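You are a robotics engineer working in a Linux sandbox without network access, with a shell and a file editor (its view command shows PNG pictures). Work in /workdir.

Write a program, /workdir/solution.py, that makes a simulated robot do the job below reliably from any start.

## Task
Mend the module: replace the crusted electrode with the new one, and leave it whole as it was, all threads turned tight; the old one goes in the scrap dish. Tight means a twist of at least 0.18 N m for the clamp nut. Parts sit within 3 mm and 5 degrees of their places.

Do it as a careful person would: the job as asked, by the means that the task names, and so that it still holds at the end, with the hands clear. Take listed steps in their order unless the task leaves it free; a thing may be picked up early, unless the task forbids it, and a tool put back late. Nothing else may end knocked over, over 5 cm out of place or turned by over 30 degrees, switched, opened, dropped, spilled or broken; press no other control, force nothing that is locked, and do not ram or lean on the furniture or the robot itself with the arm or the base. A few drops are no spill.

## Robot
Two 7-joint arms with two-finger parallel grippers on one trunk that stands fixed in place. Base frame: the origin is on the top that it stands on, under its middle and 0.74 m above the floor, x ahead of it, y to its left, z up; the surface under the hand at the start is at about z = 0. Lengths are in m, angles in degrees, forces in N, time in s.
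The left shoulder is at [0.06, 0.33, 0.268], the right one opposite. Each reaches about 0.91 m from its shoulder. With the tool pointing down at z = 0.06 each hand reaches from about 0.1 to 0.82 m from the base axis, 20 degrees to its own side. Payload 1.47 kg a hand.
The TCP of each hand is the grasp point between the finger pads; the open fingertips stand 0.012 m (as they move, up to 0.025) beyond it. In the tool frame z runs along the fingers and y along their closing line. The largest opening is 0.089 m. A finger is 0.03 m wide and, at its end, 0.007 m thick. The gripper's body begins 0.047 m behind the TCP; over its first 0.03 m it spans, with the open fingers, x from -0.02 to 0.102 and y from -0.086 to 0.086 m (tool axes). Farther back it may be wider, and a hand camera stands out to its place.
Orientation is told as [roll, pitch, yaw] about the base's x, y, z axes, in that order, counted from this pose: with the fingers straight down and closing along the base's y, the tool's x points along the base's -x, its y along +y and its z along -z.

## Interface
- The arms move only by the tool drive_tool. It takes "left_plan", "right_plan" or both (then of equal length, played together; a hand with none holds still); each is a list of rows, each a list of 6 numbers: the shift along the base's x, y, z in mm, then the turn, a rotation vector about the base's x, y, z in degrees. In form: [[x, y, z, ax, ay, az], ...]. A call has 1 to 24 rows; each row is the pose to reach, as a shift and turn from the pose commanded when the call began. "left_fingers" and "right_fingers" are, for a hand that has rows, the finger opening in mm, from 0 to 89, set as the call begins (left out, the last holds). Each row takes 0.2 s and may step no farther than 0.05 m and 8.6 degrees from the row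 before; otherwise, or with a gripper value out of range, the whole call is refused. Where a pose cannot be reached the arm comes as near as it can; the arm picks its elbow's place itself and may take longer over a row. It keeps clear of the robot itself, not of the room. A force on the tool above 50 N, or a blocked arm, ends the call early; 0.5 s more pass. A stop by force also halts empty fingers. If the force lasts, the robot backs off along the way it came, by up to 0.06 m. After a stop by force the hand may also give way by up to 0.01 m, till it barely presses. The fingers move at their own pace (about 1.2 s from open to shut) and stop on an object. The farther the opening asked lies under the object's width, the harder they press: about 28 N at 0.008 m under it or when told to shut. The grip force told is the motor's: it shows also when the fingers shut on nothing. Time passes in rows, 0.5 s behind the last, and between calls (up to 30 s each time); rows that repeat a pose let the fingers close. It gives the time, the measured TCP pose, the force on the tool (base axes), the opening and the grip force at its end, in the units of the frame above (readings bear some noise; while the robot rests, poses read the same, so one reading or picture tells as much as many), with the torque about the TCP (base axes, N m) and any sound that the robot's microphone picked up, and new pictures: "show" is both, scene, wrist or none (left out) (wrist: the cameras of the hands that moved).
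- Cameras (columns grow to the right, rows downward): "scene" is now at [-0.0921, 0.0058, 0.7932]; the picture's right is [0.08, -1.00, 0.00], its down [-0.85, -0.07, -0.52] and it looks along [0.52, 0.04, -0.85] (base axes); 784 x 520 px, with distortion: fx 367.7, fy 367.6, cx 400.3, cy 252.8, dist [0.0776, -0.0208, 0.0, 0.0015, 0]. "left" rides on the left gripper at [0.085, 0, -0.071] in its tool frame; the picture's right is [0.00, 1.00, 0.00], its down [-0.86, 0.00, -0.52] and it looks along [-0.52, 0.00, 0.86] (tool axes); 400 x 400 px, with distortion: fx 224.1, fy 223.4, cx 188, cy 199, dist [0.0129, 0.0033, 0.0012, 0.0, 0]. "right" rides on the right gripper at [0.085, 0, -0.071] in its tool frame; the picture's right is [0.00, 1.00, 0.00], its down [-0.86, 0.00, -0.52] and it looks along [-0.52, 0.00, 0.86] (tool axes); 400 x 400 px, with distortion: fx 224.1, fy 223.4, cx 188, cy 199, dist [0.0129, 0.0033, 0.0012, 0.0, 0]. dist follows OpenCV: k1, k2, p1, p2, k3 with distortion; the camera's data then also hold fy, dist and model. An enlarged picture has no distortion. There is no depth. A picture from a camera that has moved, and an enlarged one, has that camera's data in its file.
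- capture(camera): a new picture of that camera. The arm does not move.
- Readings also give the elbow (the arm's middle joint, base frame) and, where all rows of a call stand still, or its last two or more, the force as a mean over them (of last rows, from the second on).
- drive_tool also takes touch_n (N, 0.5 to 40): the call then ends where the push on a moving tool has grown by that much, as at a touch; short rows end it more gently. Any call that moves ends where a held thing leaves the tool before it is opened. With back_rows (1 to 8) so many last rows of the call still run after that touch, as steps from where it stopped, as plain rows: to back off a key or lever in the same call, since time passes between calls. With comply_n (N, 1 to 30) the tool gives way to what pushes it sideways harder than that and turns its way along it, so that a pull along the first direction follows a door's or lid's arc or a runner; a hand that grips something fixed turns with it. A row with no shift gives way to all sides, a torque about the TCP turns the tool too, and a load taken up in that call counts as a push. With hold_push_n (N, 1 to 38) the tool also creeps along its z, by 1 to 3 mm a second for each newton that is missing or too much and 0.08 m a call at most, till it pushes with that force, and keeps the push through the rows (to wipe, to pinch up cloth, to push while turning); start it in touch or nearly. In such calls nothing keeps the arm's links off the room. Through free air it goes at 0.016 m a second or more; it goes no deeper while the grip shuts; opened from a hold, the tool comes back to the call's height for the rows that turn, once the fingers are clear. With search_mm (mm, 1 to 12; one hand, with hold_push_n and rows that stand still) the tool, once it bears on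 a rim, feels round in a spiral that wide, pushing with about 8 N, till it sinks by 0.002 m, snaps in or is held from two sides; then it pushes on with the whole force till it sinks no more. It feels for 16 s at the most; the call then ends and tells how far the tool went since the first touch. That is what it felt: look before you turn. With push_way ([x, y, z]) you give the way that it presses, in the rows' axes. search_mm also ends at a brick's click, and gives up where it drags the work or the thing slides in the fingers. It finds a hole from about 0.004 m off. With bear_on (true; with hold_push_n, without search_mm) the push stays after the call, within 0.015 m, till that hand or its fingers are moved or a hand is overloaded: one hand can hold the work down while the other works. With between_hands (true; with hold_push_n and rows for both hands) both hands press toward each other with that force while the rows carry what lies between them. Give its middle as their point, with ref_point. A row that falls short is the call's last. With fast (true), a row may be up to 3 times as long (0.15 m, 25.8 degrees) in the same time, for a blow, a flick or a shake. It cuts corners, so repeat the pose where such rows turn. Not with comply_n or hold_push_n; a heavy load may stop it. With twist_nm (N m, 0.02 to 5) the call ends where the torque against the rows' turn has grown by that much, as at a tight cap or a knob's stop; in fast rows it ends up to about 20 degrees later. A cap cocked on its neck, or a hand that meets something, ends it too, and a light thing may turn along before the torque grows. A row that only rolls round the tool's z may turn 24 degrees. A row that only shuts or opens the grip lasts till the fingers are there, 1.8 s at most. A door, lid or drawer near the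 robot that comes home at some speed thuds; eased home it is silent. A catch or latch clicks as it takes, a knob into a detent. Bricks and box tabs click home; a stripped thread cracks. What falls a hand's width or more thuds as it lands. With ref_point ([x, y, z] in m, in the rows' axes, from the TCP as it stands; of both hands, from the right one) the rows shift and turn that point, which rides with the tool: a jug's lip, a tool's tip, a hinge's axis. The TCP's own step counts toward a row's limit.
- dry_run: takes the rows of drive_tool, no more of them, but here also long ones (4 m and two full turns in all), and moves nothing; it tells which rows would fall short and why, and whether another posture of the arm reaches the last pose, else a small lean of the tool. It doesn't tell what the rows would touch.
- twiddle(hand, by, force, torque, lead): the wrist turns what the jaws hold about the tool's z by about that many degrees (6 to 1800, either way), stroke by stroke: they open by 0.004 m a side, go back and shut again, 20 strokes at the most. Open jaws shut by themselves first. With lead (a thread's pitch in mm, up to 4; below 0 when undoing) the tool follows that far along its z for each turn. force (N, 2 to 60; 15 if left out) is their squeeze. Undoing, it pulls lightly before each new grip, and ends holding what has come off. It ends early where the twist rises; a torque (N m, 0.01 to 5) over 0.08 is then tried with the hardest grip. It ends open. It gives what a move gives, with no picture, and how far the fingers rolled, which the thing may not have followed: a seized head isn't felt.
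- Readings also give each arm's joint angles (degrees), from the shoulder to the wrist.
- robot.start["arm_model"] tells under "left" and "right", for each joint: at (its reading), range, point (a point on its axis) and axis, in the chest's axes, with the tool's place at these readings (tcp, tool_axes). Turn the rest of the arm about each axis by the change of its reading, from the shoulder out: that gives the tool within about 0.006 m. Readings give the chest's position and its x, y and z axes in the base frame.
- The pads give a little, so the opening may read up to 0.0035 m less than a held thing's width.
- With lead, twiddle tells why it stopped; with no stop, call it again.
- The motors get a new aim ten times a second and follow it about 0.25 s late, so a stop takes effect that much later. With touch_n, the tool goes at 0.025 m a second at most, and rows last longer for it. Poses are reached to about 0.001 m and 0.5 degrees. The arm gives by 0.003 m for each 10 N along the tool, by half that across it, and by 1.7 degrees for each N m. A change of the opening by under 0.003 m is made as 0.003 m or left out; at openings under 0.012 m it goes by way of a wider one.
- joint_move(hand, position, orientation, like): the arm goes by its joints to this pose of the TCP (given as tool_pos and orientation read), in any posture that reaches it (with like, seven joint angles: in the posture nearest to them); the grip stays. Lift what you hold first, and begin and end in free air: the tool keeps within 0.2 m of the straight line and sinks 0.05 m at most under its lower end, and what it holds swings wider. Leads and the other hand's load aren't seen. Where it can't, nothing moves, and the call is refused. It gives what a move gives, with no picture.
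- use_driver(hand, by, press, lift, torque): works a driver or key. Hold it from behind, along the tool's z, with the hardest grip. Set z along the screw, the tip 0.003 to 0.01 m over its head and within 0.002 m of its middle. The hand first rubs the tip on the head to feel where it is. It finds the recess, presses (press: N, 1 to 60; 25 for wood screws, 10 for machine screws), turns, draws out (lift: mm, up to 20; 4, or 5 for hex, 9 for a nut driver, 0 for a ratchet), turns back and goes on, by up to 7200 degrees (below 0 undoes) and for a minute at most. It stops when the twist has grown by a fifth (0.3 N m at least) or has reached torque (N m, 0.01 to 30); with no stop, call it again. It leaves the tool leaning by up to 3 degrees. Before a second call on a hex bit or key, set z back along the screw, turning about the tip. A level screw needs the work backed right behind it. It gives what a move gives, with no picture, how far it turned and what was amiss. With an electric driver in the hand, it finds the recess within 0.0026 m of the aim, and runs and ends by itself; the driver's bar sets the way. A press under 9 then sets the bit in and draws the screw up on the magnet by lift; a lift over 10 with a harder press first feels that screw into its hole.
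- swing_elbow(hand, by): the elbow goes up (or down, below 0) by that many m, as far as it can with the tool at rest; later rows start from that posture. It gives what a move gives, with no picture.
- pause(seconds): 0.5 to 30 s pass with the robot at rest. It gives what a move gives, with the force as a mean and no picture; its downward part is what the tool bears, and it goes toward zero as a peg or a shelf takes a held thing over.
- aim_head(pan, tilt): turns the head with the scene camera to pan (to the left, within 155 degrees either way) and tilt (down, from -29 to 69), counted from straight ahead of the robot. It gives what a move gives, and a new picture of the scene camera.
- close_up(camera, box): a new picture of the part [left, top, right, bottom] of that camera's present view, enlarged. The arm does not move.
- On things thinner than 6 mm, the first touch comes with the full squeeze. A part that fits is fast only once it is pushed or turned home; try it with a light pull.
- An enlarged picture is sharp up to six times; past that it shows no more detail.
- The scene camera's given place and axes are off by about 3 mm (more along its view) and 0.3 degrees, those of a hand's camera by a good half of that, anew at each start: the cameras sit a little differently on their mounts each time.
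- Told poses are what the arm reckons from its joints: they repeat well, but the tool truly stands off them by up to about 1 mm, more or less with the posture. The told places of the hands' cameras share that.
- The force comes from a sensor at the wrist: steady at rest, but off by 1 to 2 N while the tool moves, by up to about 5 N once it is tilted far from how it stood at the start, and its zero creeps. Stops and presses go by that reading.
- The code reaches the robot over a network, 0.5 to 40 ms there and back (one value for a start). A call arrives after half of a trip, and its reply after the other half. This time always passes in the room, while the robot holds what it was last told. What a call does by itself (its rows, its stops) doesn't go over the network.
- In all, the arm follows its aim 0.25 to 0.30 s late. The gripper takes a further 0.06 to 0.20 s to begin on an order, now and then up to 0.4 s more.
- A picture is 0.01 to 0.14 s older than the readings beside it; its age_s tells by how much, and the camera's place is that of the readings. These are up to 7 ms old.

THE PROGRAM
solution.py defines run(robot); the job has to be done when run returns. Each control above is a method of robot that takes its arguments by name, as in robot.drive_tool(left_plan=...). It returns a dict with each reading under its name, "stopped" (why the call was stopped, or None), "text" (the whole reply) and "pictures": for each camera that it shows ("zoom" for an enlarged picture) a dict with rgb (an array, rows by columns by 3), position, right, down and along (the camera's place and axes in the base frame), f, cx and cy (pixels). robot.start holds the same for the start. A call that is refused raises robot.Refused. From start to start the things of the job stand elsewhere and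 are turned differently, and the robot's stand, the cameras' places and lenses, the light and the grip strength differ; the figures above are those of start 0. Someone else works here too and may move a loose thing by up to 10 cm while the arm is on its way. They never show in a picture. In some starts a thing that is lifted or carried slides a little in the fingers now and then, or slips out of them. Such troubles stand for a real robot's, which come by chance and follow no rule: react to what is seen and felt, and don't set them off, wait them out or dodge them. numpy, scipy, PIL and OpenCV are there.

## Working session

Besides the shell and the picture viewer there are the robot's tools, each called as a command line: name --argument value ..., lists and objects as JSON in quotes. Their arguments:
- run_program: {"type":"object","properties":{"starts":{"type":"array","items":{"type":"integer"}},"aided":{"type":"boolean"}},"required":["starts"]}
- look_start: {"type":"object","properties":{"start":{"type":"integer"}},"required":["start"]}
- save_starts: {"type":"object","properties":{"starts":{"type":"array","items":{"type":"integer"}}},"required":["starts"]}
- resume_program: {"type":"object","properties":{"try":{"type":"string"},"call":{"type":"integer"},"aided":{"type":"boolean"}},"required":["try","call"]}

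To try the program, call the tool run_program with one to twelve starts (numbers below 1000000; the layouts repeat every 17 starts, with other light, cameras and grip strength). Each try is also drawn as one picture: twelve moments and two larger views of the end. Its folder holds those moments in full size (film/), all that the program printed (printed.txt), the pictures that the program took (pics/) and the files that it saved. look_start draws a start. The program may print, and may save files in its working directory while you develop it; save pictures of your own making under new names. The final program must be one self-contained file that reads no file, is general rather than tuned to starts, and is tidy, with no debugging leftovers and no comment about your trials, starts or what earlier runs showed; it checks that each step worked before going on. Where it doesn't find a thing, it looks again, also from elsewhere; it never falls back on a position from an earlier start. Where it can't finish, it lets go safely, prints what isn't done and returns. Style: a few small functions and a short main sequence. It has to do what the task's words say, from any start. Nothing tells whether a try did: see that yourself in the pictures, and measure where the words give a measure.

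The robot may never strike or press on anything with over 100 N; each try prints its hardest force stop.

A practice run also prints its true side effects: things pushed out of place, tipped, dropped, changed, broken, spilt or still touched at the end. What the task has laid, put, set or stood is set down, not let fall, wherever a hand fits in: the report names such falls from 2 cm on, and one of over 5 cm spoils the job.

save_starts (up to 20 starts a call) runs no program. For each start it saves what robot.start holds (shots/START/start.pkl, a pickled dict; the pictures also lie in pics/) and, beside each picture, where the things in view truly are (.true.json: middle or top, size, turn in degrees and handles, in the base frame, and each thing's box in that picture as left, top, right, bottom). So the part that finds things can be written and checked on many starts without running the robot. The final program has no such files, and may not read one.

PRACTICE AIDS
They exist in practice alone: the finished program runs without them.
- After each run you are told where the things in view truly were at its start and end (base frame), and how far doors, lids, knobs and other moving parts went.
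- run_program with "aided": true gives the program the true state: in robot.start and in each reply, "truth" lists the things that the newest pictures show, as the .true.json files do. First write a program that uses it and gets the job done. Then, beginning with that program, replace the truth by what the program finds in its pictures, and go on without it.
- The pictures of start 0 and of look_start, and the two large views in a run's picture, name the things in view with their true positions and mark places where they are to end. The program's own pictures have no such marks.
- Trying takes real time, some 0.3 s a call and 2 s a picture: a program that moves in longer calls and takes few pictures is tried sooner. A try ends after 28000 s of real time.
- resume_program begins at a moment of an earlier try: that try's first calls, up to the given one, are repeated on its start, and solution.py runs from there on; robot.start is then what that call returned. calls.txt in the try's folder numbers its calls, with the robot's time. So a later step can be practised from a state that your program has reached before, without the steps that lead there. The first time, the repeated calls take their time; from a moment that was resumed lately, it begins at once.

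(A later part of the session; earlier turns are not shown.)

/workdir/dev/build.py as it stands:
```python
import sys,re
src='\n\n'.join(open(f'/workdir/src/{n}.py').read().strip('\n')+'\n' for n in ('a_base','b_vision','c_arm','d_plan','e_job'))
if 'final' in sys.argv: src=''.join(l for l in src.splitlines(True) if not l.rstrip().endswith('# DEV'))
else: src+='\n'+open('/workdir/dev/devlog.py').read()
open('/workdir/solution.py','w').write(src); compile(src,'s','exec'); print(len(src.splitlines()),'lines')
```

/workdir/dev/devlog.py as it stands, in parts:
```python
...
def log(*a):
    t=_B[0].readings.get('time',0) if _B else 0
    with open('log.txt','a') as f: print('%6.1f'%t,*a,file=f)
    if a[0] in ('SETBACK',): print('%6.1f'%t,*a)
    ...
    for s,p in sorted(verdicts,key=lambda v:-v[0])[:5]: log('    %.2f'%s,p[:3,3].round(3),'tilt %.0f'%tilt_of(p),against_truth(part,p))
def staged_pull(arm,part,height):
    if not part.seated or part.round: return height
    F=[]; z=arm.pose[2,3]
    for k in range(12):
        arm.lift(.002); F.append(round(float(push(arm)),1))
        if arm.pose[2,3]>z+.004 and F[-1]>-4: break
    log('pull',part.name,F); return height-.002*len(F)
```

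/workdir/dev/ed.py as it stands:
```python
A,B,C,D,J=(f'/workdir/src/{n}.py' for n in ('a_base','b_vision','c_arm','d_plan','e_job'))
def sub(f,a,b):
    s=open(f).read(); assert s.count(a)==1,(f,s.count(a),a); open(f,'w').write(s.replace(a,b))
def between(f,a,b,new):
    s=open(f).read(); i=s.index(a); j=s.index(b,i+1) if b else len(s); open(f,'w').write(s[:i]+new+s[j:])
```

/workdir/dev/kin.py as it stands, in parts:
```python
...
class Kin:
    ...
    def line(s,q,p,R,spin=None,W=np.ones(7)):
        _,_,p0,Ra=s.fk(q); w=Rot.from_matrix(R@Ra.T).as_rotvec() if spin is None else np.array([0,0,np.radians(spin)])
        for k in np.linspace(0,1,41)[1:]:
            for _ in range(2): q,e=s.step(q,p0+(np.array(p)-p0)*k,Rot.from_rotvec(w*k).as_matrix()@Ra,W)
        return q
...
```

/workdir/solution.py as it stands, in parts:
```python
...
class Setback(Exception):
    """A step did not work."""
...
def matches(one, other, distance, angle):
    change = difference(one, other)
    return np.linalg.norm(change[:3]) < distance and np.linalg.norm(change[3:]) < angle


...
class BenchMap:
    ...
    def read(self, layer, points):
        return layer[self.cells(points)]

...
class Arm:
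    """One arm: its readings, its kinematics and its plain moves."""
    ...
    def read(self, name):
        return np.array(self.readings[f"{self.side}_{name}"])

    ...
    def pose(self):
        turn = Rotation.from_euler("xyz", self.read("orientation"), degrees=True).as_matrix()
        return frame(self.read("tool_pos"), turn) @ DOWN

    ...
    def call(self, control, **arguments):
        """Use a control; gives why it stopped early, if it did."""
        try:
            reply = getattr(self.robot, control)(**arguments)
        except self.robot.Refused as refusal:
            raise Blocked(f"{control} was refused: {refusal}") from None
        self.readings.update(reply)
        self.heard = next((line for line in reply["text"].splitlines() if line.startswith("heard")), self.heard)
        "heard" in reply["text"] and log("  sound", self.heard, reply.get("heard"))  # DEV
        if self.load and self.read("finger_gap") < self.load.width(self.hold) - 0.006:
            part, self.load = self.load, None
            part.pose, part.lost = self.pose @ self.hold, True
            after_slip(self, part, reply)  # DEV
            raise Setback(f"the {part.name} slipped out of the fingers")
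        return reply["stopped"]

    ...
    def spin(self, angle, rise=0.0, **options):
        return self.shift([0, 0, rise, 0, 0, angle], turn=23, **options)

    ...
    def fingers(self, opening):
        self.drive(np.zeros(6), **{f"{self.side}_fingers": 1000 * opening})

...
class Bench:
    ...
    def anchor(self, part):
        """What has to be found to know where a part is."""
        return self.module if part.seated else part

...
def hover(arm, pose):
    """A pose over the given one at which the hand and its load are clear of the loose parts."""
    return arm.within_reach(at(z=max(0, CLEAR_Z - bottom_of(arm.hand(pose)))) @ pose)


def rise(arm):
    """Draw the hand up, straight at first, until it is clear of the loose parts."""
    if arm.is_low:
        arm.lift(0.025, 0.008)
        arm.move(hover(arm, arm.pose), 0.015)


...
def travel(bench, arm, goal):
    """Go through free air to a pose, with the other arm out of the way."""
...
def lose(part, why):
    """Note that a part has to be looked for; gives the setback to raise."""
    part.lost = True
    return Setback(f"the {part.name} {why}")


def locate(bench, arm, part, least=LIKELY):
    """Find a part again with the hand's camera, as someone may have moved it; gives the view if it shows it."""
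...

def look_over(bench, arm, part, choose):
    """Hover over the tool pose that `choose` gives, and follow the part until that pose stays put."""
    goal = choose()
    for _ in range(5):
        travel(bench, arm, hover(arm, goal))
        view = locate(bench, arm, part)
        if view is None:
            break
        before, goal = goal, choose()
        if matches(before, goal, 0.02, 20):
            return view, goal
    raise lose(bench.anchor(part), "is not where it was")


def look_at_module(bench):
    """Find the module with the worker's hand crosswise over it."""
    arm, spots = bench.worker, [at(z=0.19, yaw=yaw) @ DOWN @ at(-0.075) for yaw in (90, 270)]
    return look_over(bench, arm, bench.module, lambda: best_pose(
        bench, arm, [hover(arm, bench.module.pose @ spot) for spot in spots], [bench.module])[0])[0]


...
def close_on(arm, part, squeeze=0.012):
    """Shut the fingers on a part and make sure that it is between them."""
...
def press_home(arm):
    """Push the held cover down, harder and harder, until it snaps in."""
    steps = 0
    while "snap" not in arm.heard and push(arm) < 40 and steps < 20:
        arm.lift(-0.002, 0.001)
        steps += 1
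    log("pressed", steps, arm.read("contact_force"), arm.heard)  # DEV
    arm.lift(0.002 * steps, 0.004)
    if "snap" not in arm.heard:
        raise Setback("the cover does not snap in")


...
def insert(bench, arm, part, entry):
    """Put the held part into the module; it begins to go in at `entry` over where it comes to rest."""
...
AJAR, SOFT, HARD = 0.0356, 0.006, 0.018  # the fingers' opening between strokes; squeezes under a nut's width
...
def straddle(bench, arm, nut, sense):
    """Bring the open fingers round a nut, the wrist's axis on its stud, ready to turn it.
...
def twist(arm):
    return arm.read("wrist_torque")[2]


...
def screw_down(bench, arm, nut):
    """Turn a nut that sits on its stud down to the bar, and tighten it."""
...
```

run_program --starts '[531,534,536,537,538,540,541,543,530,554,553,548]' --aided true

```text
start 531: the program ran to its end; ended at 962 s after 537 calls; force stops 0; side effects: none; picture: runs/028_start531/film.png
truly, at the start (base frame, m): electrode module middle [0.209, 0.074, 0.061], turned -142.0 degrees; sodium electrode middle [0.253, 0.108, 0.076], turned -142.0 degrees; chloride electrode middle [0.209, 0.074, 0.076], turned -142.0 degrees; calcium electrode middle [0.187, 0.057, 0.076], turned -142.0 degrees; reference electrode middle [0.164, 0.04, 0.076], turned -142.0 degrees; clamp bar middle [0.209, 0.074, 0.105], turned -142.0 degrees; clamp nut middle [0.279, 0.128, 0.119], turned -142.0 degrees; clamp nut middle [0.139, 0.02, 0.119], turned -142.0 degrees; electrode cover middle [0.209, 0.074, 0.1], turned -142.0 degrees; crusted electrode middle [0.231, 0.091, 0.076], turned -142.0 degrees; dish top [0.202, -0.192, 0.004], turned -83.0 degrees; module leaflet middle [0.497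, 0.09, 0.133], turned -82.0 degrees
truly, at the end (base frame, m): electrode module middle [0.209, 0.075, 0.061], turned -142.0 degrees; sodium electrode middle [0.253, 0.109, 0.076], turned -142.0 degrees; new electrode middle [0.231, 0.092, 0.076], turned 37.0 degrees; chloride electrode middle [0.208, 0.075, 0.076], turned -142.0 degrees; calcium electrode middle [0.186, 0.058, 0.076], turned -142.0 degrees; reference electrode middle [0.164, 0.041, 0.076], turned -142.0 degrees; clamp bar middle [0.208, 0.075, 0.105], turned -142.0 degrees; clamp nut middle [0.278, 0.129, 0.119], turned -90.0 degrees; clamp nut middle [0.139, 0.021, 0.119], turned -170.0 degrees; electrode cover middle [0.209, 0.075, 0.1], turned -142.0 degrees; crusted electrode middle [0.201, -0.178, 0.027], turned -83.0 degrees; dish top [0.202, -0.192, 0.004], turned -83.0 degrees; black electrode plate middle [0.29, -0.427, 0.038], turned -90.0 degrees; module leaflet middle [0.497, 0.09, 0.133], turned -82.0 degrees

start 534: the program ran to its end; ended at 843 s after 462 calls; force stops 0; side effects: none; picture: runs/028_start534/film.png
truly, at the start (base frame, m): electrode module middle [0.457, 0.087, 0.061], turned 171.0 degrees; sodium electrode middle [0.512, 0.078, 0.076], turned 171.0 degrees; new electrode middle [0.741, 0.162, 0.023], turned -174.0 degrees; chloride electrode middle [0.457, 0.087, 0.076], turned 171.0 degrees; calcium electrode middle [0.429, 0.091, 0.076], turned 171.0 degrees; reference electrode middle [0.401, 0.096, 0.076], turned 171.0 degrees; clamp bar middle [0.457, 0.087, 0.105], turned 171.0 degrees; clamp nut middle [0.544, 0.073, 0.119], turned 171.0 degrees; clamp nut middle [0.37, 0.101, 0.119], turned 171.0 degrees; electrode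 cover middle [0.457, 0.087, 0.1], turned 171.0 degrees; crusted electrode middle [0.484, 0.083, 0.076], turned 171.0 degrees; dish top [0.161, 0.083, 0.004], turned 163.0 degrees; module leaflet middle [0.418, -0.18, 0.133], turned 161.0 degrees; scrap dish middle [0.161, 0.083, 0.013], turned 163.0 degrees
truly, at the end (base frame, m): electrode module middle [0.456, 0.088, 0.061], turned 171.0 degrees; sodium electrode middle [0.511, 0.079, 0.076], turned 171.0 degrees; new electrode middle [0.484, 0.084, 0.076], turned 171.0 degrees; chloride electrode middle [0.456, 0.088, 0.076], turned 171.0 degrees; calcium electrode middle [0.428, 0.092, 0.076], turned 171.0 degrees; reference electrode middle [0.401, 0.097, 0.076], turned 171.0 degrees; clamp bar middle [0.456, 0.087, 0.105], turned 171.0 degrees; clamp nut middle [0.543, 0.074, 0.119], turned 45.0 degrees; clamp nut middle [0.369, 0.101, 0.119], turned -1.0 degrees; electrode cover middle [0.456, 0.088, 0.1], turned 171.0 degrees; crusted electrode middle [0.172, 0.079, 0.027], turned 164.0 degrees; dish top [0.161, 0.082, 0.004], turned 163.0 degrees; module leaflet middle [0.418, -0.18, 0.133], turned 161.0 degrees

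start 536: the program ran to its end; ended at 1015 s after 566 calls; force stops 0; side effects: none; picture: runs/028_start536/film.png
truly, at the start (base frame, m): electrode module middle [0.279, 0.176, 0.061], turned -102.0 degrees; sodium electrode middle [0.291, 0.23, 0.076], turned -102.0 degrees; new electrode middle [0.18, 0.341, 0.023], turned -168.0 degrees; chloride electrode middle [0.279, 0.176, 0.076], turned -102.0 degrees; calcium electrode middle [0.274, 0.148, 0.076], turned -102.0 degrees; reference electrode middle [0.268, 0.121, 0.076], turned -102.0 degrees; clamp bar middle [0.279, 0.176, 0.105], turned -102.0 degrees; clamp nut middle [0.298, 0.262, 0.119], turned -102.0 degrees; clamp nut middle [0.261, 0.09, 0.119], turned -102.0 degrees; electrode cover middle [0.279, 0.176, 0.1], turned -102.0 degrees; crusted electrode middle [0.285, 0.203, 0.076], turned -102.0 degrees; dish top [0.226, -0.174, 0.004], turned -119.0 degrees; module leaflet middle [0.515, 0.025, 0.133], turned -97.0 degrees; scrap dish middle [0.226, -0.174, 0.013], turned -119.0 degrees
truly, at the end (base frame, m): electrode module middle [0.279, 0.176, 0.061], turned -102.0 degrees; sodium electrode middle [0.29, 0.231, 0.076], turned -102.0 degrees; new electrode middle [0.285, 0.203, 0.076], turned -103.0 degrees; chloride electrode middle [0.279, 0.176, 0.076], turned -102.0 degrees; calcium electrode middle [0.273, 0.149, 0.076], turned -102.0 degrees; reference electrode middle [0.267, 0.121, 0.076], turned -102.0 degrees; clamp bar middle [0.279, 0.175, 0.105], turned -102.0 degrees; clamp nut middle [0.297, 0.262, 0.119], turned -94.0 degrees; clamp nut middle [0.26, 0.09, 0.119], turned -51.0 degrees; electrode cover middle [0.279, 0.176, 0.1], turned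 -102.0 degrees; crusted electrode middle [0.227, -0.173, 0.027], turned -119.0 degrees; dish top [0.226, -0.174, 0.004], turned -119.0 degrees
 539.7 SETBACK the bar slipped out of the fingers

start 537: the program ran to its end; ended at 933 s after 499 calls; force stops 0; side effects: none; picture: runs/028_start537/film.png
truly, at the start (base frame, m): electrode module middle [0.237, 0.072, 0.061], turned -127.0 degrees; sodium electrode middle [0.27, 0.117, 0.076], turned -127.0 degrees; new electrode middle [0.01, -0.149, 0.023], turned 4.0 degrees; chloride electrode middle [0.237, 0.072, 0.076], turned -127.0 degrees; calcium electrode middle [0.22, 0.049, 0.076], turned -127.0 degrees; reference electrode middle [0.204, 0.027, 0.076], turned -127.0 degrees; clamp bar middle [0.237, 0.072, 0.105], turned -127.0 degrees; clamp nut middle [0.29, 0.142, 0.119], turned -127.0 degrees; clamp nut middle [0.185, 0.001, 0.119], turned -127.0 degrees; electrode cover middle [0.237, 0.072, 0.1], turned -127.0 degrees; crusted electrode middle [0.254, 0.094, 0.076], turned -127.0 degrees; dish top [0.221, -0.215, 0.004], turned -85.0 degrees; module leaflet middle [0.512, -0.109, 0.133], turned -93.0 degrees; scrap dish middle [0.221, -0.215, 0.013], turned -85.0 degrees
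truly, at the end (base frame, m): electrode module middle [0.237, 0.072, 0.061], turned -127.0 degrees; sodium electrode middle [0.27, 0.117, 0.076], turned -127.0 degrees; new electrode middle [0.253, 0.095, 0.076], turned 53.0 degrees; chloride electrode middle [0.237, 0.072, 0.076], turned -127.0 degrees; calcium electrode middle [0.22, 0.049, 0.076], turned -127.0 degrees; reference electrode middle [0.203, 0.027, 0.076], turned -127.0 degrees; clamp bar middle [0.236, 0.071, 0.105], turned -127.0 degrees; clamp nut middle [0.289, 0.142, 0.119], turned -155.0 degrees; clamp nut middle [0.184, 0.001, 0.119], turned -55.0 degrees; electrode cover middle [0.237, 0.072, 0.1], turned -127.0 degrees; crusted electrode middle [0.22, -0.217, 0.027], turned -129.0 degrees; dish top [0.221, -0.215, 0.004], turned -85.0 degrees; module leaflet middle [0.512, -0.109, 0.133], turned -93.0 degrees
 395.9 SETBACK joint_move was refused: it found no way there; nothing moved

start 538: the program ran to its end; ended at 887 s after 500 calls; force stops 0; side effects: none; picture: runs/028_start538/film.png
truly, at the start (base frame, m): electrode module middle [0.235, 0.104, 0.061], turned -125.0 degrees; sodium electrode middle [0.267, 0.149, 0.076], turned -125.0 degrees; new electrode middle [0.25, 0.305, 0.023], turned 123.0 degrees; chloride electrode middle [0.235, 0.104, 0.076], turned -125.0 degrees; calcium electrode middle [0.218, 0.081, 0.076], turned -125.0 degrees; reference electrode middle [0.202, 0.058, 0.076], turned -125.0 degrees; clamp bar middle [0.235, 0.104, 0.105], turned -125.0 degrees; clamp nut middle [0.286, 0.175, 0.119], turned -125.0 degrees; clamp nut middle [0.184, 0.032, 0.119], turned -125.0 degrees; electrode cover middle [0.235, 0.104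, 0.1], turned -125.0 degrees; crusted electrode middle [0.251, 0.127, 0.076], turned -125.0 degrees; dish top [0.203, -0.178, 0.004], turned -71.0 degrees; module leaflet middle [0.515, 0.218, 0.133], turned -88.0 degrees
truly, at the end (base frame, m): electrode module middle [0.234, 0.105, 0.061], turned -125.0 degrees; sodium electrode middle [0.267, 0.15, 0.076], turned -125.0 degrees; new electrode middle [0.25, 0.128, 0.076], turned 56.0 degrees; chloride electrode middle [0.234, 0.104, 0.076], turned -125.0 degrees; calcium electrode middle [0.218, 0.082, 0.076], turned -125.0 degrees; reference electrode middle [0.202, 0.059, 0.076], turned -125.0 degrees; clamp bar middle [0.234, 0.104, 0.105], turned -125.0 degrees; clamp nut middle [0.285, 0.176, 0.119], turned -60.0 degrees; clamp nut middle [0.183, 0.033, 0.119], turned 71.0 degrees; electrode cover middle [0.234, 0.105, 0.1], turned -125.0 degrees; crusted electrode middle [0.202, -0.18, 0.027], turned -116.0 degrees; dish top [0.203, -0.179, 0.004], turned -71.0 degrees; module leaflet middle [0.515, 0.218, 0.133], turned -88.0 degrees; black electrode plate middle [0.29, -0.427, 0.038], turned -90.0 degrees

start 540: the program ran to its end; ended at 925 s after 502 calls; force stops 0; side effects: none; picture: runs/028_start540/film.png
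truly, at the start (base frame, m): electrode module middle [0.534, 0.06, 0.061], turned 168.0 degrees; sodium electrode middle [0.589, 0.048, 0.076], turned 168.0 degrees; new electrode middle [0.854, 0.133, 0.023], turned 51.0 degrees; chloride electrode middle [0.534, 0.06, 0.076], turned 168.0 degrees; calcium electrode middle [0.507, 0.066, 0.076], turned 168.0 degrees; reference electrode middle [0.479, 0.072, 0.076], turned 168.0 degrees; clamp bar middle [0.534, 0.06, 0.105], turned 168.0 degrees; clamp nut middle [0.62, 0.041, 0.119], turned 168.0 degrees; clamp nut middle [0.448, 0.079, 0.119], turned 168.0 degrees; electrode cover middle [0.534, 0.06, 0.1], turned 168.0 degrees; crusted electrode middle [0.561, 0.054, 0.076], turned 168.0 degrees; dish top [0.282, 0.16, 0.004], turned -94.0 degrees; module leaflet middle [0.574, -0.183, 0.133], turned 177.0 degrees; scrap dish middle [0.282, 0.16, 0.013], turned -94.0 degrees
truly, at the end (base frame, m): electrode module middle [0.533, 0.06, 0.061], turned 168.0 degrees; sodium electrode middle [0.588, 0.048, 0.076], turned 168.0 degrees; new electrode middle [0.561, 0.054, 0.076], turned 167.0 degrees; chloride electrode middle [0.533, 0.06, 0.076], turned 168.0 degrees; calcium electrode middle [0.506, 0.066, 0.076], turned 168.0 degrees; reference electrode middle [0.479, 0.072, 0.076], turned 168.0 degrees; clamp bar middle [0.534, 0.06, 0.105], turned 167.0 degrees; clamp nut middle [0.619, 0.041, 0.119], turned -13.0 degrees; clamp nut middle [0.447, 0.079, 0.119], turned -7.0 degrees; electrode cover middle [0.533, 0.06, 0.1], turned 168.0 degrees; crusted electrode middle [0.281, 0.159, 0.027], turned 176.0 degrees; dish top [0.283, 0.16, 0.004], turned -94.0 degrees; module leaflet middle [0.574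, -0.183, 0.133], turned 177.0 degrees

start 541: the program ran to its end; ended at 921 s after 516 calls; force stops 0; side effects: none; picture: runs/028_start541/film.png
truly, at the start (base frame, m): electrode module middle [0.475, 0.149, 0.061], turned -156.0 degrees; sodium electrode middle [0.526, 0.172, 0.076], turned -156.0 degrees; new electrode middle [0.849, -0.05, 0.023], turned -171.0 degrees; chloride electrode middle [0.475, 0.149, 0.076], turned -156.0 degrees; calcium electrode middle [0.45, 0.137, 0.076], turned -156.0 degrees; reference electrode middle [0.424, 0.126, 0.076], turned -156.0 degrees; clamp bar middle [0.475, 0.149, 0.105], turned -156.0 degrees; clamp nut middle [0.555, 0.185, 0.119], turned -156.0 degrees; clamp nut middle [0.395, 0.113, 0.119], turned -156.0 degrees; electrode cover middle [0.475, 0.149, 0.1], turned -156.0 degrees; crusted electrode middle [0.501, 0.16, 0.076], turned -156.0 degrees; dish top [0.161, 0.047, 0.004], turned 174.0 degrees; module leaflet middle [0.445, -0.264, 0.133], turned -162.0 degrees; scrap dish middle [0.161, 0.047, 0.013], turned 174.0 degrees
truly, at the end (base frame, m): electrode module middle [0.475, 0.149, 0.061], turned -156.0 degrees; sodium electrode middle [0.525, 0.173, 0.076], turned -156.0 degrees; new electrode middle [0.5, 0.161, 0.076], turned -154.0 degrees; chloride electrode middle [0.474, 0.15, 0.076], turned -156.0 degrees; calcium electrode middle [0.449, 0.138, 0.076], turned -156.0 degrees; reference electrode middle [0.423, 0.127, 0.076], turned -156.0 degrees; clamp bar middle [0.475, 0.15, 0.105], turned -156.0 degrees; clamp nut middle [0.555, 0.185, 0.119], turned 29.0 degrees; clamp nut middle [0.394, 0.113, 0.119], turned 3.0 degrees; electrode cover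 middle [0.475, 0.149, 0.1], turned -156.0 degrees; crusted electrode middle [0.161, 0.045, 0.027], turned -141.0 degrees; dish top [0.161, 0.047, 0.004], turned 174.0 degrees; module leaflet middle [0.445, -0.266, 0.133], turned -162.0 degrees
 529.0 SETBACK the nut has moved

start 543: the program ran to its end; ended at 962 s after 551 calls; force stops 0; side effects: none; picture: runs/028_start543/film.png
truly, at the start (base frame, m): electrode module middle [0.463, -0.09, 0.061], turned 8.0 degrees; sodium electrode middle [0.407, -0.097, 0.076], turned 8.0 degrees; new electrode middle [0.116, -0.159, 0.023], turned -14.0 degrees; chloride electrode middle [0.463, -0.09, 0.076], turned 8.0 degrees; calcium electrode middle [0.491, -0.086, 0.076], turned 8.0 degrees; reference electrode middle [0.518, -0.082, 0.076], turned 8.0 degrees; clamp bar middle [0.463, -0.09, 0.105], turned 8.0 degrees; clamp nut middle [0.376, -0.102, 0.119], turned 8.0 degrees; clamp nut middle [0.55, -0.078, 0.119], turned 8.0 degrees; electrode cover middle [0.463, -0.09, 0.1], turned 8.0 degrees; crusted electrode middle [0.435, -0.094, 0.076], turned 8.0 degrees; dish top [0.677, 0.073, 0.004], turned -32.0 degrees; module leaflet middle [0.343, 0.15, 0.133], turned 13.0 degrees; scrap dish middle [0.677, 0.073, 0.013], turned -32.0 degrees
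truly, at the end (base frame, m): electrode module middle [0.463, -0.09, 0.061], turned 8.0 degrees; sodium electrode middle [0.407, -0.097, 0.076], turned 8.0 degrees; new electrode middle [0.435, -0.094, 0.076], turned 9.0 degrees; chloride electrode middle [0.463, -0.09, 0.076], turned 8.0 degrees; calcium electrode middle [0.491, -0.086, 0.076], turned 8.0 degrees; reference electrode middle [0.518, -0.082, 0.076], turned 8.0 degrees; clamp bar middle [0.464, -0.09, 0.105], turned 7.0 degrees; clamp nut middle [0.376, -0.102, 0.119], turned 150.0 degrees; clamp nut middle [0.55, -0.078, 0.119], turned -178.0 degrees; electrode cover middle [0.463, -0.09, 0.1], turned 8.0 degrees; crusted electrode middle [0.675, 0.071, 0.027], turned 13.0 degrees; dish top [0.677, 0.072, 0.004], turned -32.0 degrees; module leaflet middle [0.343, 0.15, 0.133], turned 13.0 degrees
 455.4 SETBACK the dish is not where it was

start 530: the program ran to its end; ended at 919 s after 516 calls; force stops 0; side effects: none; picture: runs/028_start530/film.png
truly, at the start (base frame, m): electrode module middle [0.585, -0.003, 0.061], turned 148.0 degrees; sodium electrode middle [0.632, -0.033, 0.076], turned 148.0 degrees; new electrode middle [0.745, 0.125, 0.023], turned -98.0 degrees; chloride electrode middle [0.585, -0.003, 0.076], turned 148.0 degrees; calcium electrode middle [0.561, 0.012, 0.076], turned 148.0 degrees; reference electrode middle [0.538, 0.026, 0.076], turned 148.0 degrees; clamp bar middle [0.585, -0.003, 0.105], turned 148.0 degrees; clamp nut middle [0.659, -0.051, 0.119], turned 148.0 degrees; clamp nut middle [0.51, 0.044, 0.119], turned 148.0 degrees; electrode cover middle [0.585, -0.003, 0.1], turned 148.0 degrees; crusted electrode middle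 [0.608, -0.018, 0.076], turned 148.0 degrees; dish top [0.295, 0.094, 0.004], turned -69.0 degrees; scrap dish middle [0.295, 0.094, 0.013], turned -69.0 degrees; module leaflet middle [0.546, -0.279, 0.133], turned -169.0 degrees
truly, at the end (base frame, m): electrode module middle [0.585, -0.004, 0.061], turned 148.0 degrees; sodium electrode middle [0.632, -0.034, 0.076], turned 148.0 degrees; new electrode middle [0.608, -0.019, 0.076], turned -32.0 degrees; chloride electrode middle [0.585, -0.004, 0.076], turned 147.0 degrees; calcium electrode middle [0.561, 0.011, 0.076], turned 148.0 degrees; reference electrode middle [0.537, 0.026, 0.076], turned 148.0 degrees; clamp bar middle [0.585, -0.004, 0.105], turned 148.0 degrees; clamp nut middle [0.659, -0.051, 0.119], turned -40.0 degrees; clamp nut middle [0.51, 0.043, 0.119], turned -64.0 degrees; electrode cover middle [0.585, -0.004, 0.1], turned 148.0 degrees; crusted electrode middle [0.297, 0.095, 0.027], turned 156.0 degrees; dish top [0.295, 0.095, 0.004], turned -69.0 degrees; module leaflet middle [0.546, -0.279, 0.133], turned -169.0 degrees
 846.5 SETBACK the cover has moved

start 554: the program ran to its end; ended at 938 s after 497 calls; force stops 0; side effects: none; picture: runs/028_start554/film.png
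truly, at the start (base frame, m): electrode module middle [0.237, 0.072, 0.061], turned -127.0 degrees; sodium electrode middle [0.27, 0.117, 0.076], turned -127.0 degrees; new electrode middle [0.01, -0.149, 0.023], turned 4.0 degrees; chloride electrode middle [0.237, 0.072, 0.076], turned -127.0 degrees; calcium electrode middle [0.22, 0.049, 0.076], turned -127.0 degrees; reference electrode middle [0.204, 0.027, 0.076], turned -127.0 degrees; clamp bar middle [0.237, 0.072, 0.105], turned -127.0 degrees; clamp nut middle [0.29, 0.142, 0.119], turned -127.0 degrees; clamp nut middle [0.185, 0.001, 0.119], turned -127.0 degrees; electrode cover middle [0.237, 0.072, 0.1], turned -127.0 degrees; crusted electrode middle [0.254, 0.094, 0.076], turned -127.0 degrees; dish top [0.221, -0.215, 0.004], turned -85.0 degrees; module leaflet middle [0.512, -0.109, 0.133], turned -93.0 degrees; scrap dish middle [0.221, -0.215, 0.013], turned -85.0 degrees
truly, at the end (base frame, m): electrode module middle [0.237, 0.072, 0.061], turned -127.0 degrees; sodium electrode middle [0.27, 0.117, 0.076], turned -127.0 degrees; new electrode middle [0.254, 0.095, 0.076], turned 54.0 degrees; chloride electrode middle [0.237, 0.072, 0.076], turned -127.0 degrees; calcium electrode middle [0.22, 0.049, 0.076], turned -127.0 degrees; reference electrode middle [0.204, 0.027, 0.076], turned -127.0 degrees; clamp bar middle [0.237, 0.072, 0.105], turned -127.0 degrees; clamp nut middle [0.289, 0.142, 0.119], turned -123.0 degrees; clamp nut middle [0.184, 0.001, 0.119], turned 44.0 degrees; electrode cover middle [0.237, 0.072, 0.1], turned -127.0 degrees; crusted electrode middle [0.22, -0.216, 0.027], turned -130.0 degrees; dish top [0.221, -0.215, 0.004], turned -85.0 degrees;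 module leaflet middle [0.512, -0.109, 0.133], turned -93.0 degrees
 395.3 SETBACK joint_move was refused: it found no way there; nothing moved

start 553: the program ran to its end; ended at 940 s after 509 calls; force stops 0; side effects: none; picture: runs/028_start553/film.png
truly, at the start (base frame, m): electrode module middle [0.279, 0.176, 0.061], turned -102.0 degrees; sodium electrode middle [0.291, 0.23, 0.076], turned -102.0 degrees; new electrode middle [0.18, 0.341, 0.023], turned -168.0 degrees; chloride electrode middle [0.279, 0.176, 0.076], turned -102.0 degrees; calcium electrode middle [0.274, 0.148, 0.076], turned -102.0 degrees; reference electrode middle [0.268, 0.121, 0.076], turned -102.0 degrees; clamp bar middle [0.279, 0.176, 0.105], turned -102.0 degrees; clamp nut middle [0.298, 0.262, 0.119], turned -102.0 degrees; clamp nut middle [0.261, 0.09, 0.119], turned -102.0 degrees; electrode cover middle [0.279, 0.176, 0.1], turned -102.0 degrees; crusted electrode middle [0.285, 0.203, 0.076], turned -102.0 degrees; dish top [0.226, -0.174, 0.004], turned -119.0 degrees; module leaflet middle [0.515, 0.025, 0.133], turned -97.0 degrees
truly, at the end (base frame, m): electrode module middle [0.279, 0.176, 0.061], turned -102.0 degrees; sodium electrode middle [0.291, 0.23, 0.076], turned -102.0 degrees; new electrode middle [0.285, 0.203, 0.076], turned -102.0 degrees; chloride electrode middle [0.279, 0.176, 0.076], turned -102.0 degrees; calcium electrode middle [0.273, 0.148, 0.076], turned -102.0 degrees; reference electrode middle [0.267, 0.121, 0.076], turned -102.0 degrees; clamp bar middle [0.28, 0.175, 0.105], turned -102.0 degrees; clamp nut middle [0.298, 0.262, 0.119], turned -4.0 degrees; clamp nut middle [0.261, 0.09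, 0.119], turned -43.0 degrees; electrode cover middle [0.279, 0.176, 0.1], turned -102.0 degrees; crusted electrode middle [0.227, -0.172, 0.027], turned -120.0 degrees; dish top [0.226, -0.174, 0.004], turned -119.0 degrees

start 548: the program ran to its end; ended at 949 s after 520 calls; force stops 0; side effects: none; picture: runs/028_start548/film.png
truly, at the start (base frame, m): electrode module middle [0.209, 0.074, 0.061], turned -142.0 degrees; sodium electrode middle [0.253, 0.108, 0.076], turned -142.0 degrees; chloride electrode middle [0.209, 0.074, 0.076], turned -142.0 degrees; calcium electrode middle [0.187, 0.057, 0.076], turned -142.0 degrees; reference electrode middle [0.164, 0.04, 0.076], turned -142.0 degrees; clamp bar middle [0.209, 0.074, 0.105], turned -142.0 degrees; clamp nut middle [0.279, 0.128, 0.119], turned -142.0 degrees; clamp nut middle [0.139, 0.02, 0.119], turned -142.0 degrees; electrode cover middle [0.209, 0.074, 0.1], turned -142.0 degrees; crusted electrode middle [0.231, 0.091, 0.076], turned -142.0 degrees; dish top [0.202, -0.192, 0.004], turned -83.0 degrees; module leaflet middle [0.497, 0.09, 0.133], turned -82.0 degrees; scrap dish middle [0.202, -0.192, 0.013], turned -83.0 degrees
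truly, at the end (base frame, m): electrode module middle [0.209, 0.074, 0.061], turned -142.0 degrees; sodium electrode middle [0.253, 0.109, 0.076], turned -142.0 degrees; new electrode middle [0.231, 0.091, 0.076], turned 38.0 degrees; chloride electrode middle [0.209, 0.074, 0.076], turned -142.0 degrees; calcium electrode middle [0.187, 0.057, 0.076], turned -142.0 degrees; reference electrode middle [0.165, 0.04, 0.076], turned -142.0 degrees; clamp bar middle [0.209, 0.074, 0.105], turned -142.0 degrees; clamp nut middle [0.278, 0.128, 0.119], turned -88.0 degrees; clamp nut middle [0.139, 0.02, 0.119], turned -172.0 degrees; electrode cover middle [0.209, 0.074, 0.1], turned -142.0 degrees; crusted electrode middle [0.2, -0.178, 0.027], turned -83.0 degrees; dish top [0.202, -0.192, 0.004], turned -83.0 degrees; module leaflet middle [0.497, 0.09, 0.133], turned -82.0 degrees; black electrode plate middle [0.29, -0.427, 0.038], turned -90.0 degrees
```

```bash
cd /workdir; grep -h -E " tight [0-9]" runs/02[78]_*/log.txt | awk '{printf "%s:%.2f ",$3,$4-$5} END{print ""}'; grep -h " down " runs/02[78]_*/log.txt | awk '{printf "%d/%d ",$3,$4} END{print ""}'; grep -h "sound" runs/02[78]_*/log.txt | cut -c8- | sort | uniq -c; grep -h "gap nut" runs/028_*/log.txt | awk '{print $4}' | sort | uniq -c | tr '\n' ';'; echo; grep -h pressed runs/02[78]_*/log.txt | cut -c8-60 | tr '\n' ';'; echo; awk '$1>520 && $1<640' runs/028_start536/log.txt | cut -c1-200 | grep -v settle
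```

```text
7:0.31 9:0.31 18:0.30 0:0.34 1:0.32 6:0.31 1:0.29 4:0.29 3:0.30 5:0.39 0:0.31 7:0.30 6:0.39 11:0.37 5:0.33 9:0.37 6:0.33 12:0.30 8:0.29 10:0.30 0:0.34 8:0.38 4:0.33 7:0.46 3:0.29 8:0.32 0:0.31 5:0.33 11:0.29 9:0.29 8:0.30 10:0.32 8:0.35 8:0.30 13:0.30 8:0.30 1:0.30 5:0.31 2:0.31 8:0.31 5:0.38 7:0.31 10:0.33 9:0.31 6:0.30 0:0.37 
2158/2160 2163/2160 2157/2160 2163/2160 2159/2160 2157/2160 2164/2160 2159/2160 2162/2160 2175/2160 2161/2160 2164/2160 2167/2154 2160/2160 2158/2160 2158/2160 2166/2160 2157/2160 2159/2160 2162/2160 2161/2160 2156/2160 2159/2160 2162/2160 2162/2160 2165/2160 2158/2160 2173/2160 2155/2149 2164/2145 2159/2160 2162/2160 2161/2160 2157/2160 2156/2160 2161/2160 2164/2160 2162/2160 2164/2160 2161/2160 2161/2160 2159/2160 2162/2160 2157/2151 2157/2160 2162/2160 
     24   sound heard: pop pop
     23   sound heard: snap snap
      4 0.0266;      5 0.0267;      3 0.0268;     10 0.0269;     10 0.0271;     44 0.0272;     68 0.0273;      9 0.0274;     85 0.0275;     64 0.0276;     37 0.0277;     19 0.0278;     22 0.0279;     37 0.028;     87 0.0281;
pressed 5 [-5.7  3.4 16.4] heard: snap;pressed 7 [-10.9  -2.9  21.4] heard: snap;pressed 5 [-9.5 -6.  21.4] heard: snap;pressed 5 [-6.8 -4.2 14.3] heard: snap;pressed 5 [-10.9   5.   20.5] heard: snap;pressed 4 [-7.9  3.3 17.5] heard: snap;pressed 6 [-14.8   6.8  25.3] heard: snap;pressed 4 [-5.   8.4 18.5] heard: snap;pressed 4 [-3.9 -6.8 17.2] heard: snap;pressed 4 [-5.3  4.6 14.1] heard: snap;pressed 5 [-9.6  2.8 20.2] heard: snap;pressed 7 [-12.6  -7.6  20.9] heard: snap;pressed 4 [-5.2  8.1 17.9] heard: snap;pressed 6 [-10.5   6.4  21.3] heard: snap;pressed 5 [-9.8  7.9 21.7] heard: snap;pressed 3 [-3.5  5.1 12.6] heard: snap;pressed 6 [-6.1  8.5 24.4] heard: snap;pressed 6 [-6.7  6.2 19.2] heard: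 snap;pressed 5 [-6.3  4.3 18.8] heard: snap;pressed 4 [-5.5  0.4 13.4] heard: snap;pressed 4 [-5.5 10.4 19. ] heard: snap;pressed 6 [-11.1   7.7  25.2] heard: snap;pressed 4 [-6.8  6.1 18. ] heard: snap;
 520.5 locate module 0.9 (-0.0 -0.2 -0.0 | -0.0 0.0 -0.0) truth err -0.5 -0.5 yaw -0.3 z 0.061/0.025 tilt 0/0
 523.3 locate bar 0.93 (-0.9 -0.5 -0.0 | 0.0 -0.0 -0.1) truth err -0.6 0.5 yaw -0.1 z 0.006/0.006 tilt 0/0
 523.3 take bar left lean 0 tilt 0
 530.3 locate bar 0.97 (0.1 -0.5 -0.0 | 0.0 -0.0 0.0) truth err -0.5 -0.0 yaw -0.1 z 0.006/0.006 tilt 0/0
 536.9 gap bar 0.02 28.2 [-0.2  0.1  0.5]
 536.9 hold bar 0.78 (0.1 0.0 -0.0 | 0.0 -0.0 0.1) knob [ 0.   0.  20.3]
 538.1 lifted [-0.3  0.3 -0.9]
 538.1 carry bar 37 up to 0.168, ends 0.042 over
 539.7 slip bar at [ 0.164 -0.055  0.02 ] stopped in row 5 (left hand): the held thing left the tool; the commanded pose is now the measured one
 539.7 SETBACK the bar slipped out of the fingers
 558.2 inspect bar [{'centre': [0.14, -0.07, 0.006], 'yaw': -122.0, 'tilt': 0}]
 558.2     0.76 [ 0.14 -0.07 -0.  ] tilt 0 truth err -0.2 -0.5 yaw 0.4 z 0.006/0.006 tilt 0/0
 558.2     0.76 [ 0.14 -0.07 -0.  ] tilt 0 truth err -0.2 -0.5 yaw 0.4 z 0.006/0.006 tilt 0/0
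 558.2     0.76 [ 0.139 -0.071 -0.001] tilt 1 truth err -0.4 -0.6 yaw 0.4 z 0.006/0.005 tilt 0/1
 558.2     0.76 [ 0.139 -0.071 -0.001] tilt 1 truth err -0.4 -0.6 yaw 0.4 z 0.006/0.005 tilt 0/1
 558.2     0.48 [ 0.164 -0.093 -0.   ] tilt 0 truth err 24.4 -23.1 yaw -21.5 z 0.006/0.006 tilt 0/0
 573.4 locate bar 0.98 (-0.2 -0.0 -0.0 | 0.0 -0.0 -0.1) truth err -0.3 -0.5 yaw 0.3 z 0.006/0.006 tilt 0/0
 573.4 take bar left lean 0 tilt 0
 580.6 locate bar 0.9 (0.3 -0.2 -0.0 | 0.0 -0.0 0.0) truth err -0.1 -0.7 yaw 0.3 z 0.006/0.006 tilt 0/0
 586.5 gap bar 0.02 28.4 [-0.1  0.5  1.4]
 586.5 hold bar 0.89 (-0.2 0.2 0.0 | -0.0 -0.0 0.1) knob [-0.4  0.  19.5]
 587.7 lifted [-0.1  0.1 -0.7]
 587.7 carry bar 2 up to 0.042, ends 0.016 over
 591.5 set_down bar True (-0.4 -0.4 -0.1 | -0.1 -0.2 -0.1) [ 0.14 -0.07  0.  ] 0
 599.4 locate module 0.93 (0.1 -0.0 -0.0 | 0.0 -0.0 0.0) truth err -0.4 -0.5 yaw -0.3 z 0.061/0.025 tilt 0/0
 602.3 locate bar 0.98 (-0.3 0.2 -0.0 | 0.0 -0.0 -0.1) truth err -0.1 0.2 yaw -0.1 z 0.006/0.006 tilt 0/0
 602.3 take bar left lean 0 tilt 0
 609.3 locate bar 0.89 (0.2 -0.4 -0.0 | 0.0 -0.0 -0.0) truth err 0.1 -0.3 yaw -0.1 z 0.006/0.006 tilt 0/0
 614.6 gap bar 0.02 28.3 [-0.6  0.9  2.2]
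 614.6 hold bar 0.79 (0.0 0.2 0.0 | -0.0 0.0 0.0) knob [ 0.1  0.  19.5]
 615.8 lifted [ 0.   0.  -0.9]
 615.8 carry bar 37 up to 0.167, ends 0.042 over
 625.9 hold bar 0.92 (-0.4 -0.1 2.0 | -0.0 0.0 0.1) knob [ 0.2  0.2 19.5]
 632.4 is_down bar (0.2 -0.5 0.4 | 0.2 0.3 -0.0) [-0.5  0.1  0.6]
```

```bash
cd /workdir; awk '$1>385 && $1<475' runs/028_start543/log.txt | cut -c1-200 | grep -v settle; echo; awk '$1>385 && $1<470' runs/028_start537/log.txt | cut -c1-200 | grep -v settle; echo; for p in "new electrode" bar nut cover; do echo $p; for d in runs/02[78]_*; do grep -c "is_down $p" $d/log.txt; done | tr '\n' ' '; echo; done
```

```text
 389.8 set_down crusted electrode True (0.4 0.6 0.2 | 0.2 -0.3 -0.3) [ 0.18 -0.05  0.  ] 0
 402.6 locate crusted electrode 0.94 (0.8 -1.6 -0.0 | 0.0 0.0 -1.3) truth err 0.9 -1.6 yaw -0.3 z 0.023/0.023 tilt 0/0
 402.6 take crusted electrode left lean 0 tilt 0
 409.4 locate crusted electrode 0.79 (0.1 -0.0 -0.0 | 0.0 0.0 0.1) truth err 1.0 -1.7 yaw -0.2 z 0.023/0.023 tilt 0/0
 416.7 gap crusted electrode 0.0259 27.8 [0.1 0.4 0.1]
 416.7 hold crusted electrode 0.34 (0.7 1.3 0.0 | -0.0 0.0 -0.3) knob [ 0.6 -0.  13.7]
 417.9 lifted [ 0.   0.3 -0.2]
 417.9 carry crusted electrode 65 up to 0.189, ends 0.031 over
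 436.6 locate dish 0.83 (-0.7 -2.6 0.0 | 0.0 0.0 0.0) truth err 0.9 -2.1 yaw 0.3 z 0.013/0.011 tilt 0/0
 436.6 carry crusted electrode 4 up to 0.072, ends 0.016 over
 441.4 set_down crusted electrode True (0.7 -0.6 -0.0 | -0.3 -0.1 -0.5) [0.678 0.071 0.004] 0
 448.9 locate dish 1.0 (-1.7 0.3 0.0 | 0.0 0.0 0.1) truth err -0.8 -0.8 yaw 0.4 z 0.013/0.011 tilt 0/0
 450.7 locate dish 1.0 (1.6 -0.6 0.0 | -0.0 -0.0 -0.1) truth err 0.8 -1.4 yaw 0.3 z 0.013/0.011 tilt 0/0
 452.4 locate dish 1.0 (-1.2 0.6 0.0 | 0.0 0.0 0.2) truth err -0.4 -0.9 yaw 0.5 z 0.013/0.011 tilt 0/0
 454.2 locate dish 1.0 (0.5 -0.6 0.0 | -0.0 -0.0 -0.3) truth err 0.1 -1.4 yaw 0.2 z 0.013/0.011 tilt 0/0
 455.4 locate dish 1.0 (-0.5 0.3 0.0 | -0.0 -0.0 0.1) truth err -0.4 -1.1 yaw 0.3 z 0.013/0.011 tilt 0/0
 455.4 SETBACK the dish is not where it was
 467.9 inspect dish [{'centre': [0.677, 0.072, 0.013], 'yaw': -32.0, 'tilt': 0}]
 467.9     0.89 [ 0.677  0.072 -0.   ] tilt 0 truth err -0.0 0.2 yaw 0.2 z 0.013/0.011 tilt 0/0
 467.9     0.89 [ 0.677  0.072 -0.   ] tilt 0 truth err -0.0 0.2 yaw 0.2 z 0.013/0.011 tilt 0/0
 467.9     0.56 [0.674 0.086 0.   ] tilt 0 truth err -3.1 13.8 yaw -90.0 z 0.013/0.011 tilt 0/0
 467.9     0.56 [0.674 0.086 0.   ] tilt 0 truth err -3.1 13.8 yaw -90.0 z 0.013/0.011 tilt 0/0

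 390.0 locate dish 1.0 (1.0 0.8 0.0 | 0.0 -0.0 -0.1) truth err -0.1 -0.1 yaw 0.5 z 0.013/0.011 tilt 0/0
 390.0 red in dish 0.03453125
 390.0 == fit the new electrode
 390.0 travel left [19.79, 3.62, 0.06] 3 0.06 4
 395.9 SETBACK joint_move was refused: it found no way there; nothing moved
 408.7 locate new electrode 1.0 (-6.0 -6.7 -0.0 | 0.0 -0.0 -3.2) truth err 0.6 0.9 yaw -0.8 z 0.023/0.023 tilt 0/0
 408.7 take new electrode right lean 45 tilt 0
 415.8 locate new electrode 0.89 (0.0 -0.5 -0.0 | -0.0 0.0 -0.0) truth err 0.6 0.4 yaw -0.9 z 0.023/0.023 tilt 0/0
 422.8 gap new electrode 0.026 28.4 [-0.4 -0.1  0. ]
 422.8 hold new electrode 0.73 (-0.2 0.2 -0.2 | -0.1 -0.0 0.1) knob [-7.1  0.  17.4]
 424.1 lifted [-0.4 -0.2 -1. ]
 424.1 carry new electrode 81 up to 0.137, ends 0.017 over
 447.3 set_down new electrode True (-0.4 0.2 0.0 | -0.3 -0.0 -0.0) [ 0.34 -0.15  0.  ] 0
 460.0 locate module 0.89 (-0.6 -0.5 -0.0 | -0.0 0.0 0.1) truth err -0.4 -0.3 yaw 0.4 z 0.061/0.025 tilt 0/0
 466.8 locate new electrode 0.93 (0.2 -0.9 -0.0 | -0.0 0.0 0.1) truth err 0.1 0.0 yaw 0.1 z 0.023/0.023 tilt 0/0
 466.8 take new electrode left lean 0 tilt 0

new electrode
2 2 2 2 2 2 2 0 2 2 1 2 2 2 2 2 2 2 2 2 1 2 2 2 
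bar
1 2 1 2 1 1 1 0 1 2 1 2 2 1 1 1 2 1 1 1 2 1 2 1 
nut
2 4 5 4 3 3 3 0 3 3 3 2 2 2 3 2 2 3 2 3 3 3 4 3 
cover
1 1 1 1 1 1 1 0 1 1 1 1 1 1 1 1 1 1 1 1 1 1 1 1 
```

```bash
cd /workdir/dev; cat > /tmp/e.py <<'EOF'
import sys; sys.path.insert(0,'/workdir/dev')
from ed import *
between(J,'def look_over(','def look_at_module','''def look_over(bench, arm, part, choose):
    """Hover over the tool pose that `choose` gives for a part, until the part is seen to stay put."""
    part = bench.anchor(part)
    for _ in range(5):
        before, goal = part.pose, choose()
        travel(bench, arm, hover(arm, goal))
        view = locate(bench, arm, part)
        if view is None:
            break
        if matches(before, part.pose, 0.02, 20):
            return view, part.pose @ np.linalg.inv(before) @ goal
    raise lose(part, "is not where it was")


''')
sub(C,'''        self.heard = next((line for line in reply["text"].splitlines() if line.startswith("heard")), self.heard)
        "heard" in reply["text"] and log("  sound", self.heard, reply.get("heard"))  # DEV
''','''        self.heard = reply.get("heard") or self.heard
        reply.get("heard") and log("  sound", self.heard)  # DEV
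''')
sub(J,'''    steps = 0
    while "snap"''','''    steps = 0
    while "snap"''')
s=open('/workdir/dev/devlog.py').read(); s=s[:s.index('def staged_pull')]; open('/workdir/dev/devlog.py','w').write(s)
open('/workdir/dev/stage.py','w').write('''
# ---- practice only: staged drops and a torque audit
_S=dict(rng=None,due=None,left=3)
_pick,_drive,_follow,_put=pick_up,Arm.drive,Arm.follow,put_on
def pick_up(arm,part):
    if _S['rng'] is None: _S['rng']=np.random.default_rng(int(abs(arm.robot.start['pictures']['scene']['position'][0])*1e7)+SEED)
    r=_S['rng']; _pick(arm,part)
    _S['due']=int(r.choice([r.integers(1,12),r.integers(1,45)])) if _S['left'] and r.random()<.27 and not _S.get('cool') else None
    _S['cool']=max(0,_S.get('cool',0)-1)
def follow(self,poses):
    _S['on']=True
    try: return _follow(self,poses)
    finally: _S['on']=False
def drive(self,rows,**o):
    if _S.get('on') and self.load and _S['due'] is not None:
        if _S['due']>len(rows): _S['due']-=len(rows)
        else:
            k,_S['due']=_S['due'],None; _S['left']-=1; _S['cool']=1
            _drive(self,rows[:k],**o); g=self.read('finger_gap'); part,self.load=self.load,None
            _drive(self,np.zeros(6),**{self.side+'_fingers':1000*g+8}); self.load=part
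            print('drop',part.name,(self.pose@self.hold)[:3,3].round(3))
            _drive(self,np.zeros(6),**{self.side+'_fingers':max(0,1000*g-12)})
            raise Setback('the staged drop hung')
    return _drive(self,rows,**o)
Arm.follow,Arm.drive=follow,drive
def put_on(bench,part,entry):
    if AUDIT and part is bench.cover and not _S.get('audited'):
        _S['audited']=True; arm=bench.worker
        for nut in bench.nuts:
            straddle(bench,arm,nut,1); rest=twist(arm); close_on(arm,nut,HARD); T=[]
            for k in range(12): arm.spin(2); T.append(round(float(twist(arm)-rest),2))
            log('audit',T); print('audit',min(T)); arm.fingers(AJAR); rise(arm); screw_down(bench,arm,nut)
    return _put(bench,part,entry)
''')
s=open('/workdir/dev/build.py').read()
s=s.replace("open('/workdir/solution.py','w')","if 'stage' in sys.argv: src+=f\"\\nSEED={sys.argv[2]}; AUDIT={'audit' in sys.argv}\\n\"+open('/workdir/dev/stage.py').read()\nopen('/workdir/solution.py','w')")
open('/workdir/dev/build.py','w').write(s)
EOF
python3 /tmp/e.py; cd ..; python3 dev/build.py stage 1 audit; grep -h -B1 -A1 "heard" runs/028_start534/calls.txt | head; grep -n "heard" src/*.py
```

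```text
1583 lines
src/c_arm.py:36:        self.heard = ""  # the last sound that its moves made
src/c_arm.py:120:        self.heard = reply.get("heard") or self.heard
src/c_arm.py:121:        reply.get("heard") and log("  sound", self.heard)  # DEV
src/e_job.py:333:    while "snap" not in arm.heard and push(arm) < 40 and steps < 20:
src/e_job.py:336:    log("pressed", steps, arm.read("contact_force"), arm.heard)  # DEV
src/e_job.py:338:    if "snap" not in arm.heard:
```

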